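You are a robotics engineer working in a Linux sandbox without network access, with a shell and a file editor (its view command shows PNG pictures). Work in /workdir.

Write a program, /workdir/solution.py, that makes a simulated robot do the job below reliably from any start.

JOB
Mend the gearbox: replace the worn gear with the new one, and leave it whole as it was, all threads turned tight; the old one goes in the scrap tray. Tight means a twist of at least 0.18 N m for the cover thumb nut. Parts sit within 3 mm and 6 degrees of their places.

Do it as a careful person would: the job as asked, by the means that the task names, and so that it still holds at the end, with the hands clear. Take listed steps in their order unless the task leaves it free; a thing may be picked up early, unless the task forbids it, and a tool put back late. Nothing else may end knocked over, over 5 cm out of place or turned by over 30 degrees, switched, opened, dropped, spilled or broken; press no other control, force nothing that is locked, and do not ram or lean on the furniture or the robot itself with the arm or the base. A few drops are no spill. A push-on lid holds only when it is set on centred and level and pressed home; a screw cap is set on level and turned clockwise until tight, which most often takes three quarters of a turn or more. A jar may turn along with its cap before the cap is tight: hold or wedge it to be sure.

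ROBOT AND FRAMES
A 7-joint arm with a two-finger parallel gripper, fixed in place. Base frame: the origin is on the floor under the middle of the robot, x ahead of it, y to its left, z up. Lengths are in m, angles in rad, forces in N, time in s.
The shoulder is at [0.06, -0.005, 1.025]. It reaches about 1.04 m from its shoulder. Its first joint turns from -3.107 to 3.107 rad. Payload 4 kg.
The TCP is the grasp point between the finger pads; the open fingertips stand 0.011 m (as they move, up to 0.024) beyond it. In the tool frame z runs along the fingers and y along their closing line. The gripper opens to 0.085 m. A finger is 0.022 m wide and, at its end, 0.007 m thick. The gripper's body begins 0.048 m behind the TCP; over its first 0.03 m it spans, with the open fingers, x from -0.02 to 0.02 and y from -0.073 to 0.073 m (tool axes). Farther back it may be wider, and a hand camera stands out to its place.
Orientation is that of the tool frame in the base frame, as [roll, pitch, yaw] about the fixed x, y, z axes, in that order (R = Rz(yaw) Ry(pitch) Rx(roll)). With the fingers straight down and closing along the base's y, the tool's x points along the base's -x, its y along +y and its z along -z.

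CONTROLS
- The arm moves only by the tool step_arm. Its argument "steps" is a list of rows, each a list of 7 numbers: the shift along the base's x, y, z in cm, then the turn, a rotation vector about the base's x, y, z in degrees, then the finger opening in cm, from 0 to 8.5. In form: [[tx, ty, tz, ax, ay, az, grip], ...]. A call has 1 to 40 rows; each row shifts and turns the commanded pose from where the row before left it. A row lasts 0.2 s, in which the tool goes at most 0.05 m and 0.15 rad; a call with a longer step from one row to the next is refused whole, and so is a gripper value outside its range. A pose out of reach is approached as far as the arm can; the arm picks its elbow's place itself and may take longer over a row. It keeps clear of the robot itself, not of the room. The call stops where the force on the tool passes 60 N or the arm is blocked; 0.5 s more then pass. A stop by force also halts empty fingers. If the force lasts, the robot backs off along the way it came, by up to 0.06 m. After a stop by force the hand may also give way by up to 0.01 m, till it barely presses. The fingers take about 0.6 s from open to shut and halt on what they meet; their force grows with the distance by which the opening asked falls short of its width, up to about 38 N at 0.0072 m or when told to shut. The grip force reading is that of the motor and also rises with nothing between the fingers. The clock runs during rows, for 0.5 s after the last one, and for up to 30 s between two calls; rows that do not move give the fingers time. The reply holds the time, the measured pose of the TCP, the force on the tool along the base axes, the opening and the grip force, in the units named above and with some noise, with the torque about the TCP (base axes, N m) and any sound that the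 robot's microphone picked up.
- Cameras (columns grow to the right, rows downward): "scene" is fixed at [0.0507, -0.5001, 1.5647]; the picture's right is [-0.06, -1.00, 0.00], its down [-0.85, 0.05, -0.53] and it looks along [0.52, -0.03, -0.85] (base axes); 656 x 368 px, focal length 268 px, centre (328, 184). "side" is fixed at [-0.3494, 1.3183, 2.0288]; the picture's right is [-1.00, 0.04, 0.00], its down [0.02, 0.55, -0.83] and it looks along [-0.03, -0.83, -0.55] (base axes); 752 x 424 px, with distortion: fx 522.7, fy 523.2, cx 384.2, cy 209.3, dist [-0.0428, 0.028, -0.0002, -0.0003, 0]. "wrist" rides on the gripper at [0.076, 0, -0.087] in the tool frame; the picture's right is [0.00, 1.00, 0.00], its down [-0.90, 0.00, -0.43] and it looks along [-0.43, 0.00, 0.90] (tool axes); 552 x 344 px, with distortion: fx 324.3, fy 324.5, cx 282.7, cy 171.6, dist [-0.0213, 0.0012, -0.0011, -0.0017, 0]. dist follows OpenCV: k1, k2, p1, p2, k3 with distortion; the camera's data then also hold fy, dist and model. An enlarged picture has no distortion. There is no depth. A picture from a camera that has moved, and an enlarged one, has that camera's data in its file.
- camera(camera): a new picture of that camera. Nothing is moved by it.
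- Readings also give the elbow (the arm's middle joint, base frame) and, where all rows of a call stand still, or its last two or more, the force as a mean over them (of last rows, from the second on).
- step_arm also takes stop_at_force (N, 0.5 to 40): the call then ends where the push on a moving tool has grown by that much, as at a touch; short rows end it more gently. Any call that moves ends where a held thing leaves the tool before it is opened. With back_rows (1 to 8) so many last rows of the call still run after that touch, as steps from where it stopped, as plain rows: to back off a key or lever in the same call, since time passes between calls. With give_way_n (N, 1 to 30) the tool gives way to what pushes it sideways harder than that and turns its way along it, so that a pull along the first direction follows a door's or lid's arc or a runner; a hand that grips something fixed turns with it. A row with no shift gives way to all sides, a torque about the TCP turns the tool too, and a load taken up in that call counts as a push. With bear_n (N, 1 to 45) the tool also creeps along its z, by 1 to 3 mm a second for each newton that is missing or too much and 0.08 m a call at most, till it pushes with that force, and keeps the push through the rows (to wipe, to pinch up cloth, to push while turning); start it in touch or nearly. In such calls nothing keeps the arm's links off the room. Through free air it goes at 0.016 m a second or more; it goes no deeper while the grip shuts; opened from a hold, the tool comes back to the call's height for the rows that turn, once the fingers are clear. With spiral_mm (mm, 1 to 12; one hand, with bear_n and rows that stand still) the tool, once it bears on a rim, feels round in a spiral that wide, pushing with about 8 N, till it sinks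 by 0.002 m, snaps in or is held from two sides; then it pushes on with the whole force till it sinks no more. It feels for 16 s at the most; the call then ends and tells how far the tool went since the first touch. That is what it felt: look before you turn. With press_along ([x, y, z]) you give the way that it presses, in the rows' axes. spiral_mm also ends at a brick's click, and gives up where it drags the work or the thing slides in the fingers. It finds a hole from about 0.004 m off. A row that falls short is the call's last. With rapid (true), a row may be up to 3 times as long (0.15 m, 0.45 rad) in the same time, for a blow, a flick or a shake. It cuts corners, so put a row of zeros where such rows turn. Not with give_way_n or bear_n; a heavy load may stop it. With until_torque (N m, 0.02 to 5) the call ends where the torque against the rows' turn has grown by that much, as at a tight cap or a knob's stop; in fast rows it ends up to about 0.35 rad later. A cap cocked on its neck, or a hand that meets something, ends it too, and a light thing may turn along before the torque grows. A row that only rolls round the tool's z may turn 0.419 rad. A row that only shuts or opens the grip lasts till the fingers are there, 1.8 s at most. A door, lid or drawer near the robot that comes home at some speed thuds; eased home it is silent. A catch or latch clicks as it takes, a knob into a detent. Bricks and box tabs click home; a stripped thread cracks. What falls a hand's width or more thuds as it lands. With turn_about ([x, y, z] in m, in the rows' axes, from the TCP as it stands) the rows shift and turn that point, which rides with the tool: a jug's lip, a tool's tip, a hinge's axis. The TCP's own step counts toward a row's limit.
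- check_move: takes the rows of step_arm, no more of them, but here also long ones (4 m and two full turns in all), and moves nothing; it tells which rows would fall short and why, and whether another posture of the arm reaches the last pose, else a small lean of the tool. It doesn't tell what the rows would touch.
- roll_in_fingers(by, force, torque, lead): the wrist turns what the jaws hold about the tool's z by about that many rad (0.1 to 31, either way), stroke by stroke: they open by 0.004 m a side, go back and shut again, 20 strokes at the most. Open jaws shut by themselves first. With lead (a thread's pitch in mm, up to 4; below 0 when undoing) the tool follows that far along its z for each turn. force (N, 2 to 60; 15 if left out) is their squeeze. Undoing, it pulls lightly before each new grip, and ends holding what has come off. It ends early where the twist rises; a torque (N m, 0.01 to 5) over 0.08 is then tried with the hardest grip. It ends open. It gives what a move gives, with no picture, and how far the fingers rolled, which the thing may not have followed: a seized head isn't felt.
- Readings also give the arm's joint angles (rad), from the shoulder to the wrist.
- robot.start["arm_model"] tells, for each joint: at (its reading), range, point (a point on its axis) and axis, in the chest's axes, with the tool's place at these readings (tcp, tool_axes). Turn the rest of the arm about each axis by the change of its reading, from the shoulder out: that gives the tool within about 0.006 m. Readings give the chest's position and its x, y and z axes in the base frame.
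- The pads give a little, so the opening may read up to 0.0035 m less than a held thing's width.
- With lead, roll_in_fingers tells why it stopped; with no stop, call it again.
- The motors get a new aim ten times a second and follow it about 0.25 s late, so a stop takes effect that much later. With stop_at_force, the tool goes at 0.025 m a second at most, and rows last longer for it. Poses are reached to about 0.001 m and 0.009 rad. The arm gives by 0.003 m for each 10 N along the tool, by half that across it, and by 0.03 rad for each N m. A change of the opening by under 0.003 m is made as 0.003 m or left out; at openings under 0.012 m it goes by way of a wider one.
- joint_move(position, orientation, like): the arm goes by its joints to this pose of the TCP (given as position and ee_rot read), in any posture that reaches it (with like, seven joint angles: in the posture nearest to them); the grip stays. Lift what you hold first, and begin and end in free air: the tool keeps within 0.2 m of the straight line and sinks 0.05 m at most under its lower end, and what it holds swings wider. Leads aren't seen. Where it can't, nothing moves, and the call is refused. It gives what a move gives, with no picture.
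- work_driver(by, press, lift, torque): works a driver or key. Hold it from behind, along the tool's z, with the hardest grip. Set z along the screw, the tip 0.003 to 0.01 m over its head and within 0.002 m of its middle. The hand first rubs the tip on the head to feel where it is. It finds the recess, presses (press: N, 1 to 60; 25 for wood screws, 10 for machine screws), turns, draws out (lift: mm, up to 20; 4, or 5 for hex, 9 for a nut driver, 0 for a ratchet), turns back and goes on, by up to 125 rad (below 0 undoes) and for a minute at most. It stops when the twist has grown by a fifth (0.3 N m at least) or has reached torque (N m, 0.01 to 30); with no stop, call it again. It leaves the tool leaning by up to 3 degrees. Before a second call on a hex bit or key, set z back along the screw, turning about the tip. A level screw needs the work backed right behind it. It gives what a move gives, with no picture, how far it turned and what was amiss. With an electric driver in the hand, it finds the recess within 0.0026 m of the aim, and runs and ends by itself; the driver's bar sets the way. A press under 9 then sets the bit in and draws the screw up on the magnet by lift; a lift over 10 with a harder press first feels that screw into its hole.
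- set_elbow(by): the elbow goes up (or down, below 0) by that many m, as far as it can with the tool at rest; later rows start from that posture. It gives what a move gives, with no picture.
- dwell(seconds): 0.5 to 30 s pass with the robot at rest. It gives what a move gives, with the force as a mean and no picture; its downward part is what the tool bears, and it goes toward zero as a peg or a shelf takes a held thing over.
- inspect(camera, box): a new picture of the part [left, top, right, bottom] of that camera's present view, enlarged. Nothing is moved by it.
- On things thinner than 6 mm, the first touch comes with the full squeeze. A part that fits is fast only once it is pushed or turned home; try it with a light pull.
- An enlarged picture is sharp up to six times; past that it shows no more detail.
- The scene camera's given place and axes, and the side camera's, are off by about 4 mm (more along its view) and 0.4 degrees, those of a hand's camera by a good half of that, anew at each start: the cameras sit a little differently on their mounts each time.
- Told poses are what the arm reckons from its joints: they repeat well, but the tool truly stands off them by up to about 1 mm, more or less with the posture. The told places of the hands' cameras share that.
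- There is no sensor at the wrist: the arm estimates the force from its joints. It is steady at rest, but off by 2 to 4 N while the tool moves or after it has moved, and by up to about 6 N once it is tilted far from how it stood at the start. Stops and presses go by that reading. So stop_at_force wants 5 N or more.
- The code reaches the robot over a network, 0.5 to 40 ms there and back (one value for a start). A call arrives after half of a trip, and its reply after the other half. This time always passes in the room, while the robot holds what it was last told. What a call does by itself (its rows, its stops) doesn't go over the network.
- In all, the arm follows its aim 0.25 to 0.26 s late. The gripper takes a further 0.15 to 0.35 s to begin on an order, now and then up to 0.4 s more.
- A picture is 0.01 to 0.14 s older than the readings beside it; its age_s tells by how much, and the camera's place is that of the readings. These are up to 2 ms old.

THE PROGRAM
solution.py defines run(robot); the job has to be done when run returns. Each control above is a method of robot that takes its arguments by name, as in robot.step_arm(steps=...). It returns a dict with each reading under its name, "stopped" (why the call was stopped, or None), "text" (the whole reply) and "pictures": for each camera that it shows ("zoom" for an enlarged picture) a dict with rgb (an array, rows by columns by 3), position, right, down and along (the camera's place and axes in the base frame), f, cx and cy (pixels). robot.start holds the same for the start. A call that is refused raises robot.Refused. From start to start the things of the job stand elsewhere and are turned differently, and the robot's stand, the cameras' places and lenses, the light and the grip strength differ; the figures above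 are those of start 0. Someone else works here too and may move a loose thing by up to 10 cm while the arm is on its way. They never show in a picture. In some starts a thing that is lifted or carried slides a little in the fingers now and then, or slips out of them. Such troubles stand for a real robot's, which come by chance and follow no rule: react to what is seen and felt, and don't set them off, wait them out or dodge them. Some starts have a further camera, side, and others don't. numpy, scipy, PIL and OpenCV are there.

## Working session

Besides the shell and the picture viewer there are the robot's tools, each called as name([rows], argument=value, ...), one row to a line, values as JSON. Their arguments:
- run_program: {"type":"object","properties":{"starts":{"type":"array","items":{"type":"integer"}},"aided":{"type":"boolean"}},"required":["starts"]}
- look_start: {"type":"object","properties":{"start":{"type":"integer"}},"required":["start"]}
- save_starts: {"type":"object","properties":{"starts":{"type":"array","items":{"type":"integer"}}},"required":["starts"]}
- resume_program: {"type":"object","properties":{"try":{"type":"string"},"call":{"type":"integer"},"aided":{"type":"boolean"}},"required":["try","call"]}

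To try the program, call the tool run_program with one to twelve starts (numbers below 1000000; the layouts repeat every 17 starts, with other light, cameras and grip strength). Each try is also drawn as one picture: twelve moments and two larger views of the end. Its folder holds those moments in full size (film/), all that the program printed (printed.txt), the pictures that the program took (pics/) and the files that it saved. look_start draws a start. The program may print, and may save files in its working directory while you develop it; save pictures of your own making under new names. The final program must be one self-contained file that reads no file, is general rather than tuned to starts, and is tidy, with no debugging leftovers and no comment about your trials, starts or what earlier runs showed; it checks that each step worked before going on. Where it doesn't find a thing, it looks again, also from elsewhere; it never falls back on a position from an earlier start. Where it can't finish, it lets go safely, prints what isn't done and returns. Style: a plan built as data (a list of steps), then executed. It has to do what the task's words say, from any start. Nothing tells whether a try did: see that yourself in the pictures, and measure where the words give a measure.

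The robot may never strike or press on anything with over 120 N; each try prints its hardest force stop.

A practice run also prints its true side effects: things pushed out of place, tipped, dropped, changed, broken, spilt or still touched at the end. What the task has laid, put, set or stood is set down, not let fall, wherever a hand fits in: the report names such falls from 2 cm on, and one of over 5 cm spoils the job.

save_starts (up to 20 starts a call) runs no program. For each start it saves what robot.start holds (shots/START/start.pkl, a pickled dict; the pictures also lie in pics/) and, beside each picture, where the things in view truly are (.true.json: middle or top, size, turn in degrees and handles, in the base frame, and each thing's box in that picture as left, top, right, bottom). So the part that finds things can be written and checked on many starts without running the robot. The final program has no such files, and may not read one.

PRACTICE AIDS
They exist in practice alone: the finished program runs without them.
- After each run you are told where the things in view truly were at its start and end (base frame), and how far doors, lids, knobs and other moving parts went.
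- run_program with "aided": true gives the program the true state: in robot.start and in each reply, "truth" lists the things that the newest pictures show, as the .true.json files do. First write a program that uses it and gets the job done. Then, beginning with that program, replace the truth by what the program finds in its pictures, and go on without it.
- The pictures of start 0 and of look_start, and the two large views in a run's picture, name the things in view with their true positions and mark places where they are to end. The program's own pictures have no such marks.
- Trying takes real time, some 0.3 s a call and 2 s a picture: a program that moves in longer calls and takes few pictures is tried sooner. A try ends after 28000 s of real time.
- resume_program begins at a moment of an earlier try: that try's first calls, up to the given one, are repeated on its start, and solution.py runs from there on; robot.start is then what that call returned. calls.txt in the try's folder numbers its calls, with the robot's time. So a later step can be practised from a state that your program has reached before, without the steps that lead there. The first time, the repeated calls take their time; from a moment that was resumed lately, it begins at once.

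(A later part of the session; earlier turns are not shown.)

```bash
cd /workdir; cat src/a_head.py src/b_solids.py src/c_things.py
```

```text
"""Mend the churn gearbox: strip it, swap the worn gear for the new one and build it up again.

Every part is found by fitting its shape to the edges in the hand camera's pictures.
Lengths are in mm and angles in degrees, except where the robot is called.
"""
import math
from contextlib import suppress
from dataclasses import dataclass, replace
from functools import cached_property, lru_cache
from operator import itemgetter

import cv2
import numpy as np
from scipy.spatial import ConvexHull
from scipy.spatial.transform import Rotation


class Trouble(Exception):
    """A step did not work out."""


class Missing(Trouble):
    """A thing is nowhere to be seen."""


first, second = itemgetter(0), itemgetter(1)


# ---------------------------------------------------------------- poses (4 x 4 matrices)

UP = np.array([0.0, 0.0, 1.0])
inv = np.linalg.inv


def pose(at=(0, 0, 0), turn=(0, 0, 0)):
    """A pose from a position and a rotation vector."""
    T = np.eye(4)
    T[:3, :3] = cv2.Rodrigues(np.radians(np.array(turn, float)))[0]
    T[:3, 3] = at
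    return T


def shift(x=0.0, y=0.0, z=0.0):
    return pose((x, y, z))


def spin(angle):
    return pose(turn=(0, 0, angle))


def upright(at, yaw):
    return pose(at, (0, 0, yaw))


def apply(T, points):
    return np.asarray(points, float) @ T[:3, :3].T + T[:3, 3]


def about(point, turn):
    """The motion that turns space about a point."""
    return pose(point, turn) @ pose(-np.asarray(point, float))


def turn_of(T):
    return Rotation.from_matrix(T[:3, :3]).as_rotvec(degrees=True)


def bearing(vector):
    return math.degrees(math.atan2(vector[1], vector[0]))


def heading(angle):
    return np.array([math.cos(math.radians(angle)), math.sin(math.radians(angle)), 0.0])


def yaw_of(T):
    return bearing(T[:3, 0])


def tilt_of(T):
    return math.degrees(math.acos(np.clip(T[2, 2], -1, 1)))


def wrap(angle, period=360.0):
    return (angle + period / 2) % period - period / 2


def norm(vector):
    return float(np.linalg.norm(vector))


def grid(*axes):
    """Every combination of the given values, one per row."""
    return np.stack(np.meshgrid(*axes, indexing='ij'), -1).reshape(-1, len(axes))


# ---------------------------------------------------------------- shapes (lists of solids)

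class Solid:
    """A convex piece of a thing. Its outline and its rims (closed lines) show as edges."""

    def __init__(self, corners, rims=(), outline=True, clear=False):
        hull = ConvexHull(corners)
        self.corners = hull.points[hull.vertices]
        self.planes = np.unique(hull.equations.round(4), axis=0)
        self.middle = self.corners.mean(0)
        self.radius = np.linalg.norm(self.corners - self.middle, axis=1).max()
        self.rims = [np.asarray(rim, float) for rim in rims]
        self.outline, self.clear = outline, clear

    @cached_property
    def skin(self):
        """Points spread over the surface."""
        step = 2.5 if self.radius < 60 else 5.0
        points = grid(*(np.linspace(low, high, math.ceil((high - low) / step) + 1)
                        for low, high in zip(self.corners.min(0), self.corners.max(0))))
        heights = points @ self.planes[:, :3].T + self.planes[:, 3]
        height, face = heights.max(1), self.planes[heights.argmax(1), :3]
        return (points - height[:, None] * face)[np.abs(height) <= step / 2]

    def hides(self, points, eye, margin):
        """Which points the solid, grown by the margin, hides from the eye."""
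        rays = eye - points
        hidden = (np.linalg.norm(np.cross(rays, self.middle - points), axis=1)
                  < (self.radius + 2) * np.linalg.norm(rays, axis=1))
        outside = points[hidden] @ self.planes[:, :3].T + self.planes[:, 3] - margin
        closing = rays[hidden] @ self.planes[:, :3].T
        with np.errstate(divide='ignore', invalid='ignore'):
            crossing = -outside / closing
        enter = np.where(closing < 0, crossing, 0).max(1)
        leave = np.where(closing >= 0, crossing, 1).min(1)
        hidden[hidden] = np.maximum(enter, 0) < np.minimum(leave, 1)
        return hidden


def ring(radius, z, at=(0, 0)):
    angle = np.linspace(0, 2 * np.pi, 96 if radius > 40 else 32, endpoint=False)
    return np.c_[at[0] + radius * np.cos(angle), at[1] + radius * np.sin(angle), np.full_like(angle, z)]


def square(half, z):
    return [(-half, -half, z), (half, -half, z), (half, half, z), (-half, half, z)]


def lathe(profile, rims=(), at=(0, 0), **options):
    """A round solid from (radius, height) pairs."""
    return Solid(np.vstack([ring(r, z, at) for r, z in profile]), [ring(r, z, at) for r, z in rims], **options)


def rod(radius, foot, top, at):
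    return lathe([(radius, foot), (radius, top - 1), (radius - 1, top)], at=at)


def block(low, high, rounding=0.0, rims=(), **options):
    """A box with rounded edges."""
    corners = grid(*zip(np.add(low, rounding), np.subtract(high, rounding)))
    if rounding:
        ball = grid(*[(-1.0, 0.0, 1.0)] * 3)
        ball = ball[ball.any(1)]
        corners = (corners[:, None] + rounding * ball / np.linalg.norm(ball, axis=1, keepdims=True)).reshape(-1, 3)
    return Solid(corners, rims, **options)


def wheel(teeth, foot, top, phase=0.0):
    """A toothed wheel of module 2.5."""
    flank = [(2.25, 0.09), (0.05, 0.21), (-3.15, 0.25)]
    tooth = [(r, -share) for r, share in flank[::-1]] + flank
    rim = np.array([(1.25 * teeth + r) * heading(phase + (k + share) * 360 / teeth)
                    for k in range(teeth) for r, share in tooth])
    return Solid(np.vstack([rim + foot * UP, rim + top * UP]), [rim + foot * UP, rim + top * UP], outline=False)


def corners_of(shape):
    return np.vstack([solid.corners for solid in shape])


# ---------------------------------------------------------------- the things of the job

@dataclass(frozen=True)
class Hold:
    """Where the fingers can take a part. They shut along its y axis, or along that axis turned."""
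    centre: tuple
    width: float
    turn: tuple = (0, 0, 0)


@dataclass(eq=False)
class Thing:
    """A thing with its shape (z up, standing on z = 0) and what is known of its whereabouts."""
    name: str
    shape: list
    colour: tuple
    period: float = 0.0            # the turn about z after which it looks the same; 0 if it is round
    holds: tuple = ()              # the first is the usual one, the others help to stand it up
    rests: tuple = ()              # the turns in which it may lie once it has fallen over
    seat: tuple = (0, 0, 0)        # its place in the churn's frame
    mouth: float = 0.0             # the height over its seat at which the close fit begins
    tip: float = 0.0               # the height over its seat at which it is clear of its pin
    slop: float = 1.5              # how far it can lean on its pin
    settle: float = 0.0            # from how far a tilt it surely drops back upright
    bite: float = 0.0              # the last of its way down, which takes turning or pressing
    thread: float = None           # for a nut, how far it is screwed on
    pose: np.ndarray = None

    @property
    def round(self):
        return self.period < 360

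    @property
    def steady_rests(self):
        return [UPRIGHT] + [rest for rest in self.rests if rest != ON_SIDE or not self.period]

    @cached_property
    def corners(self):
        return corners_of(self.shape)

    @cached_property
    def skin(self):
        return np.vstack([solid.skin for solid in self.shape])

    @cached_property
    def middle(self):
        return (self.corners.min(0) + self.corners.max(0)) / 2

    @cached_property
    def radius(self):
        return np.linalg.norm(self.corners - self.middle, axis=1).max()

    def turns(self, rest):
        """The turns in which it may be found in a rest."""
        yaws = np.arange(0, 360, min(15, 400 / self.radius))
        phases = np.arange(3) * self.period / 3 if self.period < 90 and rest != ON_SIDE else np.zeros(1)
        if rest in (UPRIGHT, ON_HEAD):
            yaws = yaws[yaws < self.period] if self.period >= 90 else [0]
        return [spin(yaw) @ pose(turn=rest) @ spin(phase) for yaw in yaws for phase in np.unique(phases)]

    def resting(self, turn, spot):
        """Its pose when it is so turned and rests with its middle over the spot."""
        turned = apply(turn, self.corners)
        return pose(np.subtract(spot, [*apply(turn, self.middle)[:2], turned[:, 2].min()])) @ turn


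GEAR_PIN, GREEN_PIN, PINION_PIN = (0, 0), (50.2, 0), (30, 34.85)
STUDS = (-62.2, -11.9), (34, -54)
LID_HEIGHT, LID_RADIUS, COVER_HEIGHT = 111, 90, 153
TRAY_FLOOR = 4
THREAD, PITCH = 1760, 1.0                   # how far a nut turns from loose to tight; its advance per turn
UPRIGHT, ON_SIDE, ON_HEAD = (0, 0, 0), (0, 90, 0), (0, 180, 0)
ENDS = (90, 0, 0)                           # the turn of a hold by top and bottom
SAGS = pose(turn=(0, -3, 0)), pose(turn=(0, -7.5, 0))       # how the crank hangs with the cap on, and with it off


def make_things():
    """The things of the job by their short names."""
    churn = [lathe([(LID_RADIUS, LID_HEIGHT - 4), (LID_RADIUS, LID_HEIGHT - 0.3)]),
             lathe([(86, 0), (86, LID_HEIGHT - 4)], outline=False), rod(4.7, LID_HEIGHT, 148, (-5.5, 50.1))]
    for at in STUDS:
        churn += [rod(6.1, LID_HEIGHT, 148, at), rod(3, 148, 158.2, at)]
    for at in GEAR_PIN, GREEN_PIN, PINION_PIN:
        churn += [lathe([(6.1, LID_HEIGHT), (6.1, 114)], at=at), rod(2.9, 114, 139, at)]

    tray = [block((-62, -62, 0), (62, 62, TRAY_FLOOR), outline=False)]
    tray += [Solid(apply(spin(side), grid((62, 65), (-61, 61), (0, 16)))) for side in (0, 90, 180, 270)]

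    gear = Thing('new gear', [wheel(28, 0, 8), lathe([(10.05, 8), (10.05, 24)], [(10.05, 24), (3.7, 24)])],
                 (235, 225, 205), 360 / 28, (Hold((0, 0, 17), 20), Hold((0, 0, 4), 73)),
                 (ON_SIDE, (0, 150, 0), ON_HEAD), (*GEAR_PIN, 114), 25, 25, settle=45)
    nut = Thing('left thumb nut', [lathe([(7.6, 0), (7.6, 4.8)], [(7.6, 0), (3.8, 0)]),
                                   lathe([(13.6, 4.8), (13.6, 15.9)], [(13.6, 4.8), (13.6, 15.9), (4.2, 15.9)])],
                (150, 100, 20), 0, (Hold((0, 0, 12.5), 26), Hold((0, 0, 8), 26), Hold((0, 0, 8), 16, ENDS)),
                (ON_SIDE, ON_HEAD), (*STUDS[0], COVER_HEIGHT), 5, 5, settle=45, bite=5, thread=THREAD)
    holes = [ring(4.3, 5, STUDS[0]), ring(4.3, 5, STUDS[1]), ring(9.2, 5, PINION_PIN)]
    return {
        'churn': Thing('churn', churn, (105, 150, 185), 360),
        'spares tray': Thing('spares tray', tray, (40, 55, 110), 90),
        'scrap tray': Thing('scrap tray', tray, (40, 40, 40), 90),
        'new gear': gear,
        'worn gear': replace(gear, name='worn gear', colour=(200, 170, 85)),
        'green gear': Thing(
            'green gear',
            [wheel(12, 0, 9, 15), wheel(20, 9, 17, 13.2), lathe([(9.05, 17), (9.05, 31)], [(9.05, 31), (3.7, 31)])],
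            (45, 115, 60), 18, (Hold((0, 0, 25.5), 18), Hold((0, 0, 13), 53)),
            (ON_SIDE, (0, 142, 0), ON_HEAD), (*GREEN_PIN, 114), 25, 25, settle=45),
        'pinion': Thing(
            'pinion',
            [lathe([(8, 0), (8, 9)]), wheel(12, 9, 17, 15), lathe([(8, 17), (8, 50.6), (7, 51.6)], [(8, 50.6)]),
             block((-3.9, -3.9, 51.6), (3.9, 3.9, 69), 0.6, [square(3.7, 69)])],
            (150, 90, 20), 90, (Hold((0, 0, 41), 16), Hold((0, 0, 32), 16)), ((0, 102, 0),),
            (*PINION_PIN, 114), 25, 25, settle=6),
        'cover': Thing(
            'cover',
            [block((-73.7, -63.7, 0), (79.4, 55.5, 5), rims=holes, clear=True),
             block((-34.2, -20.2, 5), (8.2, -6, 23.1), 2.7)],
            (105, 155, 200), 360, (Hold((-5, -13.1, 14.5), 14), Hold((-13, -13.1, 14.5), 42, (0, 0, 90))), (),
            (0, 0, 148), 10, 36),
        'left nut': nut,
        'front nut': replace(nut, name='front thumb nut', seat=(*STUDS[1], COVER_HEIGHT)),
        'collar': Thing(
            'collar', [lathe([(15.05, 0), (15.05, 12.1)], [(15.05, 0), (15.05, 12.1), (8.2, 12.1)])],
            (235, 130, 35), 0, (Hold((0, 0, 8), 30), Hold((0, 0, 6), 12, ENDS)), (ON_SIDE,),
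            (*PINION_PIN, COVER_HEIGHT), 12.5, 30, settle=45),
        'crank': Thing(
            'crank',
            [block((-10.6, -10.6, 0), (10.6, 10.6, 10.8), 2.7, [square(4.3, 10.8)]),
             block((-76, -6.8, 0.4), (-10.6, 6.8, 10), 1.5),
             lathe([(6.6, 11.6), (9.9, 14.9), (11.1, 19.4), (11.1, 34.4), (9.9, 38.9), (6.6, 42.2), (2.1, 43.4)],
                   at=(-65.8, 0))],
            (150, 30, 30), 360,
            (Hold((0, 0, 7.5), 22), Hold((-65.8, 0, 28), 22, (0, 0, 90)), Hold((-33, 0, 5.2), 10, ENDS)),
            ((90, 0, 0), (-90, 0, 0)), (*PINION_PIN, 165.6), 18, 18, 6, settle=12),
        'cap': Thing(
            'cap', [lathe([(10.4, 0), (10.45, 14.3), (8.5, 16.6)], [(8.5, 16.6), (10.45, 14.3), (10.45, 8), (6.5, 0)])],
            (35, 35, 40), 0, (Hold((0, 0, 9), 21), Hold((0, 0, 5), 21), Hold((0, 0, 8.3), 16.5, ENDS)),
            (ON_SIDE, ON_HEAD), (*PINION_PIN, 176.5), 7, 24, 3, settle=30, bite=2),
    }


# ---------------------------------------------------------------- the hand, in the tool frame

def fingertip(opening):
    """How far the fingertips stand beyond the TCP."""
    return math.sqrt(57.15 ** 2 - (opening / 2 - 5.8) ** 2) - 33.1


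@lru_cache(None)
def hand_boxes(opening):
    """The low and high corners of the pads, fingers and knuckles, then of the body, wrist and camera."""
    half, tip = opening / 2, fingertip(opening)
    finger = np.array([[(-11, half, tip - 38), (11, half + 7.5, tip)],
                       [(-9, half + 7, tip - 38), (9, half + 14, tip - 10)],
                       [(-19, half + 6, tip - 72), (19, half + 32, tip - 34)]])
    return np.vstack([finger, np.sort(finger * (1, -1, 1), axis=1),
                      [[(-20, -58 - 0.36 * half, -78), (20, 58 + 0.36 * half, -48)],
                       [(-47, -47, -350), (47, 47, -78)], [(0, -48, -140), (118, 48, -70)]]])


@lru_cache(None)
def fingers(opening):
    return [block(low, high) for low, high in hand_boxes(opening)[:6]]


def pad_faces(opening):
    """The grey sides of the finger pads, which the hand camera always has in view."""
    face = np.array([(11.5, 1.57, -3.55), (11.5, 6.7, -3.55), (11.5, 6.7, -37.5), (11.5, 1.57, -37.5)])
    face += (0, opening / 2, fingertip(opening))
    return [Solid(np.vstack([side, side * (-1, 1, 1)]), [side], outline=False) for side in (face, face * (1, -1, 1))]
```

```bash
cd /workdir; cat src/h_job.py
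```

```text
# ---------------------------------------------------------------- doing the job

LOOK = 45                                   # how far over a grip the hand stands to look at a part
PULL = 40                                   # the most N with which the cap is pulled off
TRIES = 12


class Mechanic:
    """The steps of the job. Each looks before it moves, and again to see that it has worked."""

    def __init__(self, robot):
        self.arm = Arm(robot)
        self.world = World(robot, self.arm)
        self.last_seen = {}

    # -- getting about

    def travel(self, target):
        """Go over everything to a pose; over the churn, stay above its tallest part."""
        arm, world = self.arm, self.world
        points = np.vstack([grid(*box.T) for box in hand_boxes(round(arm.opening))])
        if world.held:
            points = np.vstack([points, apply(world.in_hand, world.held.corners)])
        hang = max(-(points @ tool[2, :3]).min() for tool in (arm.aim, target, arm.facing(target[:3, 3])))
        cruise = max(apply(thing.pose, thing.corners)[:, 2].max() for thing in world.standing()) + 14 + hang
        for tool in arm.aim, target:
            arm.to(shift(z=max(cruise - tool[2, 3], 0)) @ tool).wait(1)
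        if not world.over_churn(target[:3, 3]):
            arm.to(shift(z=min(40, arm.aim[2, 3] - target[2, 3])) @ target, 130).to(target, 50)
        arm.arrive()

    def overlook(self, point, height=None):
        """Look straight down on a point of the table from high above."""
        height = max(point[2] + 300, height or 0)
        self.arm.rise(max(height - self.arm.aim[2, 3], 0))
        self.arm.to(self.arm.facing(np.r_[point[:2], height], lean=20)).arrive()
        return self.world.look()

    def around_churn(self):
        """Points from over which the whole table shows."""
        churn = self.world.churn.pose[:3, 3]
        outward = heading(bearing(churn - self.arm.shoulder))
        across = np.cross(UP, outward)
        return [churn + side * across - back * outward for side, back in ((0, 30), (200, 60), (-200, 60), (0, 170))]

    # -- finding things

    def locate_churn(self):
        arm, world = self.arm, self.world
        start = arm.aim[:3, 3]

        def hints():
            if world.bare is not None:
                yield world.churn.pose[:3, 3]
            for turn in 0, 40, -40, 80, -80:
                if turn:
                    point = arm.shoulder + 500 * heading(bearing(start - arm.shoulder) + turn)
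                    yield world.find_lid(self.overlook(np.r_[point[:2], start[2] - 300]))
                for camera in 'scene', 'side':
                    if camera in world.lenses:
                        yield world.find_lid(world.look(camera=camera))

        if not any(foot is not None and world.find_churn(self.overlook(foot, start[2])) for foot in hints()):
            raise Trouble('the churn is not to be seen')

    def follow_churn(self):
        if not self.world.fit_churn([self.world.look()]):
            self.locate_churn()
            raise Trouble('the churn has moved')

    def find(self, thing):
        """Search for a thing where it was last seen, then all over the table."""
        world = self.world
        points = self.around_churn()
        if thing in self.last_seen:
            points.insert(0, np.r_[self.last_seen[thing][:2], world.table])
        for aside in np.zeros(3), *(70 * heading(angle) for angle in (45, 165, 285)):
            least = FOUND + 0.05 if aside.any() else SURE
            for point in np.add(points, aside):
                view = self.overlook(point)
                if world.over_churn(point + 200 * UP) and not world.fit_churn([view]):
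                    self.locate_churn()
                elif world.search(view, thing, least):
                    return
        raise Missing(f'the {thing.name} is not to be found')

    def lose(self, thing):
        if thing.pose is not None:
            self.last_seen[thing] = apply(thing.pose, thing.middle)
        thing.pose = None

    def survey(self):
        """Find the churn, how the hand camera truly sits, the trays, the new gear and the bare table."""
        arm, world = self.arm, self.world
        self.locate_churn()
        views = []
        for twist in 0, -90, 90:
            arm.to(arm.facing(apply(world.churn.pose, 248 * UP), twist))
            arm.grip = 40
            arm.arrive()
            views.append(world.look())
        world.calibrate(views, world.look(apply(arm.tool, corners_of(pad_faces(arm.opening)))))
        world.find_crank(views)
        arm.grip, views = 85, []
        wanted = [world.things[name] for name in ('scrap tray', 'spares tray', 'new gear')]
        for point in self.around_churn()[:3]:
            views.append(self.overlook(point))
            world.map_table(views)
            for thing in wanted:
                if thing.pose is None and len(views) > 1:
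                    world.search(views[-1], thing)
        for thing in wanted[::2]:
            if thing.pose is None:
                self.find(thing)
        world.square_up(wanted[2], wanted[1])
        for name in 'cover', 'pinion':
            Planner(world, world.things[name]).keep_room()

    # -- taking a part

    def grasp(self, part, goal):
        arm, world = self.arm, self.world
        for _ in range(3):
            if part.pose is None:
                self.find(part)
            grip, expected = Planner(world, part).grip_for(goal), part.pose
            arm.grip = grip.opening
            self.travel(shift(z=LOOK) @ expected @ grip.tool)
            if world.on_churn(part):
                self.follow_churn()
            if not world.see(part) and not world.search(world.look(), part):
                self.lose(part)
            elif is_near(expected @ grip.tool, part.pose @ grip.tool):
                break
        else:
            raise Trouble('it does not stay where it is seen')
        target = part.pose @ grip.tool
        arm.to(shift(z=LOOK - 5) @ target, 25).to(target, 25).go(stop_at_force=8)
        if arm.tool[2, 3] > target[2, 3] + 2.5:
            raise Trouble('the fingers met something')
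        arm.jaws(0).go()
        if abs(arm.opening - grip.width) > (grip.width - 3 if grip.rough else 4):
            raise Trouble('the fingers missed it')
        world.held, world.grip = part, grip
        world.in_hand = pose((inv(arm.tool) @ target)[:3, 3] * (1, 0, 1)) @ inv(grip.tool)

    def lift(self, height, most=12):
        arm = self.arm
        if arm.rise(height, 25).go(stop_at_force=most) or arm.tool[2, 3] < arm.aim[2, 3] - 5:
            raise Trouble('it does not come free')
        self.check_grip()

    def check_grip(self):
        if self.arm.opening < 3:
            raise Trouble('it has slipped out of the fingers')

    def take(self, part, goal):
        self.grasp(part, goal)
        if not self.world.on_pin(part):
            return self.lift(10)
        if part.name == 'cap':
            return self.lift(part.tip + 4 + GIVE * PULL, PULL)
        if part.thread is not None:
            self.unscrew(part)
        self.lift(part.tip + 4)

    # -- nuts

    def turn_nut(self, nut, angle):
        """Turn the held nut along its thread, counter-clockwise if positive."""
        rise = PITCH * angle / 360
        self.arm.circle(nut.pose[:3, 3], angle, rise).go()
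        self.check_grip()
        nut.pose, nut.thread = shift(z=rise) @ nut.pose, nut.thread - angle

    def regrip(self, nut, twist):
        """Let go of the nut, swing the hand round to a twist and take it again."""
        arm, hold = self.arm, nut.holds[0]
        point = apply(nut.pose, hold.centre) + (fingertip(hold.width) - 6) * UP
        arm.jaws(hold.width + 7).to(arm.facing(point + 8 * UP, arm.twist)).circle(point, twist - arm.twist)
        arm.rise(-8, 25).wait(1).jaws(0)
        self.world.in_hand = inv(arm.aim) @ nut.pose

    def unscrew(self, nut):
        nut.thread = max(nut.thread, 300)
        self.turn_nut(nut, TWIST - self.arm.twist)
        while nut.thread > -130:
            self.regrip(nut, -TWIST)
            self.turn_nut(nut, min(2 * TWIST, nut.thread + 135))
        nut.thread = 0

    def start_thread(self, nut):
        """Give the nut its first turn, and try with a light pull whether the thread has taken."""
        arm = self.arm
        nut.thread = 0
        self.turn_nut(nut, -TWIST - arm.twist)
        height = arm.tool[2, 3]
        arm.rise(8, 25).go(stop_at_force=6)
        if arm.tool[2, 3] > height + 5:
            nut.thread = 0
            raise Trouble('its thread does not take')

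    def screw_on(self, nut):
        """Turn the nut down until it stops and the fingers, at their hardest, ride up on its flats."""
        arm = self.arm
        self.start_thread(nut)
        while nut.thread < THREAD + 500:
            self.regrip(nut, TWIST)
            self.turn_nut(nut, -np.clip(THREAD - 150 - nut.thread, 0, 2 * TWIST))
            narrowest = arm.opening
            while arm.twist > 14 - TWIST:
                self.turn_nut(nut, -15)
                narrowest = min(narrowest, arm.opening)
                if arm.opening > narrowest + 0.7:
                    nut.thread = THREAD
                    return
        raise Trouble('it does not get tight')

    # -- putting a part down

    def carry(self, part, goal):
        """Bring the held part over the next place on its way to the goal. Gives that place as place_for does."""
        world = self.world
        for _ in range(4):
            place, rest, kind = Planner(world, part).place_for(goal)
            expected = place @ inv(world.in_hand)
            self.travel(shift(z=part.tip + 12 if kind == 'seat' else 28) @ expected)
            self.check_grip()
            carrier = world.things['scrap tray'] if kind == 'scrap tray' else world.churn
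            before = carrier.pose
            if kind == 'seat':
                self.follow_churn()
            elif kind == 'scrap tray' and not world.see(carrier, 12):
                self.lose(carrier)
                self.find(carrier)
            world.see_held()
            place, rest = carrier.pose @ inv(before) @ [place, rest]
            if is_near(expected, place @ inv(world.in_hand), 1 if kind == 'seat' and part.thread is not None else 8):
                return place, rest, kind
        raise Trouble('it does not hold still in the fingers')

    def insert(self, part, seat):
        """Lower the held part onto its pin, feeling for the hole and for the gaps between teeth."""
        arm, world = self.arm, self.world
        target = seat @ inv(world.in_hand)
        arm.to(shift(z=max(arm.aim[2, 3] - target[2, 3] - 5, part.tip + 5)) @ target, 25).go(stop_at_force=10)
        height = arm.lower(target, part.mouth + 3)
        for turn in 7.5, -15, 22.5, -30, 0:
            if height < part.bite + (2.2 if part.thread is None else 5):
                return
            if not turn or part.thread is not None:
                break
            if 0 < part.period < 360 and height < 11:
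                arm.rise(2, 25).circle(seat[:3, 3], turn).go()
                height = arm.lower(shift(z=target[2, 3] - arm.aim[2, 3]) @ arm.aim, height + 2)
            elif abs(turn) < 20:
                arm.wait(2).go(bear_n=8, spiral_mm=3, press_along=[0, 0, -1])
                height = arm.tool[2, 3] - target[2, 3]
        raise Trouble('it does not go down on its pin')

    def turn_home(self, part):
        """Turn the held part on its pin until it points as it did at first."""
        arm, home = self.arm, self.world.home(part)
        off = wrap(yaw_of(arm.tool @ self.world.in_hand) - yaw_of(home), max(part.period, 90))
        if abs(off) > 1.5:
            arm.rise(0.5).circle(home[:3, 3], -off).go()

    def press_home(self, cap):
        """Press on the middle of the cap with the tips of the shut fingers until it is heard to snap on."""
        arm, top = self.arm, apply(cap.pose, cap.corners[:, 2].max() * UP)
        tool = arm.within_reach(arm.facing(top + (fingertip(0) + 10) * UP, arm.twist))
        tips = apply(tool, grid((-11, 11), (-7, 7), [fingertip(0)]))
        lowness = np.exp(2 * (tips[:, 2].min() - tips[:, 2]))
        tool = pose(top - np.average(tips, axis=0, weights=lowness)) @ tool
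        arm.jaws(0).to(shift(z=15) @ tool, 50).arrive()
        if abs(arm.lower(tool, 6)) > 3:
            raise Trouble('the fingers do not meet its top')
        arm.press()
        arm.rise(LOOK, 100).arrive()
        if not arm.snapped:
            raise Trouble('it does not snap on')

    def release(self, part, place):
        """Let go of the part, and look whether it stays in its place."""
        arm, world = self.arm, self.world
        world.held, part.pose = None, place
        arm.jaws(arm.opening + 8).rise(10, 50).rise(LOOK - 10, 100).arrive()
        if world.on_churn(part):
            self.follow_churn()
        if not world.see(part):
            raise Trouble('it is not where it was put')

    def put(self, part, goal):
        """Put the held part down at the goal, or on the way there. Gives the kind of the place."""
        arm, world = self.arm, self.world
        place, rest, kind = self.carry(part, goal)
        if kind != 'seat':
            height = arm.lower(place @ inv(world.in_hand), 5)
            if height > (25 if world.grip.rough else 6):
                world.avoid(place[:3, 3], part.radius + 30)
                raise Trouble('something lies in its way')
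            self.release(part, rest)
            return kind
        self.insert(part, place)
        if part.thread is not None:
            part.pose = shift(z=part.bite) @ place
            self.screw_on(part)
        elif part.period and part.name != 'cover':
            self.turn_home(part)
        self.release(part, upright(world.home(part)[:3, 3], yaw_of(arm.tool @ world.in_hand)))
        if not world.seated(part):
            raise Trouble('it does not sit in its place')
        if part.name in ('cover', 'collar'):
            world.see_pinion()
        if part.name == 'cap' and not arm.snapped:
            self.press_home(part)
        return kind

    def back_off(self, part):
        """After trouble: lift the part clear if it is still held and comes freely, or else let go of it."""
        arm, world = self.arm, self.world
        if world.held:
            with suppress(Trouble):
                self.check_grip()
                return self.lift(part.tip + 8)
            world.held, part.pose = None, arm.tool @ world.in_hand
        self.lose(part)
        arm.jaws(max(arm.opening + 8, arm.grip)).rise(LOOK, 50).go()

    def bring(self, name, goal):
        """Bring a part to its goal ('table', 'scrap tray' or 'seat'), from wherever it is or gets to."""
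        part, setbacks = self.world.things[name], 0
        for _ in range(TRIES):
            try:
                if not self.world.held:
                    setbacks = 0
                    self.take(part, goal)
                if self.put(part, goal if setbacks < 2 else 'table') == goal:
                    return
            except Missing:
                raise
            except Trouble as trouble:
                print(f'{part.name}: {trouble}')
                setbacks += 1
                self.back_off(part)
        raise Trouble(f'the {part.name} did not get there in {TRIES} tries')

    # -- the end

    def true_up(self):
        """Turn the crank back to where it pointed, should it have swung aside."""
        world, crank = self.world, self.world.crank
        for _ in range(3):
            if not world.see(crank):
                raise Trouble('the crank is not to be seen')
            if abs(yaw_of(inv(world.home(crank)) @ crank.pose)) < 2.5:
                return
            self.grasp(crank, 'seat')
            self.turn_home(crank)
            self.release(crank, world.home(crank) @ SAGS[0])
        raise Trouble('the crank does not point as it did')

    def check(self):
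        """Look whether all that shows of the gearbox is in its place."""
        arm, world = self.arm, self.world
        arm.grip = 85
        self.travel(arm.facing(apply(world.churn.pose, 260 * UP)))
        self.follow_churn()
        parts = [world.things[name] for name in ('cover', 'left nut', 'front nut', 'crank', 'cap')]
        amiss = [part.name for part in parts if not (world.see(part) and world.seated(part))]
        amiss += [] if arm.snapped else ['the snap fit of the cap']
        if amiss:
            raise Trouble(f'not in place: {", ".join(amiss)}')

    def retire(self):
        """Set down or let go of whatever is held, and take the hand away."""
        arm, world = self.arm, self.world
        if world.held:
            with suppress(Trouble):
                self.put(world.held, 'table')
        with suppress(Trouble):
            if world.held:
                arm.lower(shift(z=world.table - arm.aim[2, 3]) @ arm.aim, 5)
            arm.jaws(arm.opening + 8).rise(max(world.table + 330 - arm.aim[2, 3], 0), 100).go()


def is_near(a, b, angle=8.0):
    return norm(a[:3, 3] - b[:3, 3]) < 8 and norm(lean_of(a) - lean_of(b)) < angle and norm(turn_of(inv(a) @ b)) < 15


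# ---------------------------------------------------------------- the plan

PLAN = [
    ('look the work over', Mechanic.survey),
    ('pull off the cap', Mechanic.bring, 'cap', 'table'),
    ('lift off the crank', Mechanic.bring, 'crank', 'table'),
    ('lift off the collar', Mechanic.bring, 'collar', 'table'),
    ('unscrew the front thumb nut', Mechanic.bring, 'front nut', 'table'),
    ('unscrew the left thumb nut', Mechanic.bring, 'left nut', 'table'),
    ('lift off the cover', Mechanic.bring, 'cover', 'table'),
    ('take out the pinion', Mechanic.bring, 'pinion', 'table'),
    ('take out the green gear', Mechanic.bring, 'green gear', 'table'),
    ('lay the worn gear in the scrap tray', Mechanic.bring, 'worn gear', 'scrap tray'),
    ('fit the new gear', Mechanic.bring, 'new gear', 'seat'),
    ('fit the green gear', Mechanic.bring, 'green gear', 'seat'),
    ('fit the pinion', Mechanic.bring, 'pinion', 'seat'),
    ('fit the cover', Mechanic.bring, 'cover', 'seat'),
    ('screw the left thumb nut tight', Mechanic.bring, 'left nut', 'seat'),
    ('screw the front thumb nut tight', Mechanic.bring, 'front nut', 'seat'),
    ('fit the collar', Mechanic.bring, 'collar', 'seat'),
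    ('fit the crank', Mechanic.bring, 'crank', 'seat'),
    ('press on the cap', Mechanic.bring, 'cap', 'seat'),
    ('true up the crank', Mechanic.true_up),
    ('check the gearbox', Mechanic.check),
]


def run(robot):
    mechanic = Mechanic(robot)
    for number, (words, action, *arguments) in enumerate(PLAN):
        try:
            action(mechanic, *arguments)
        except Trouble as trouble:
            print(f'Stopped: {trouble}. Not done: {"; ".join(step[0] for step in PLAN[number:])}.')
            break
        print(f'Done: {words}')
    mechanic.retire()
```

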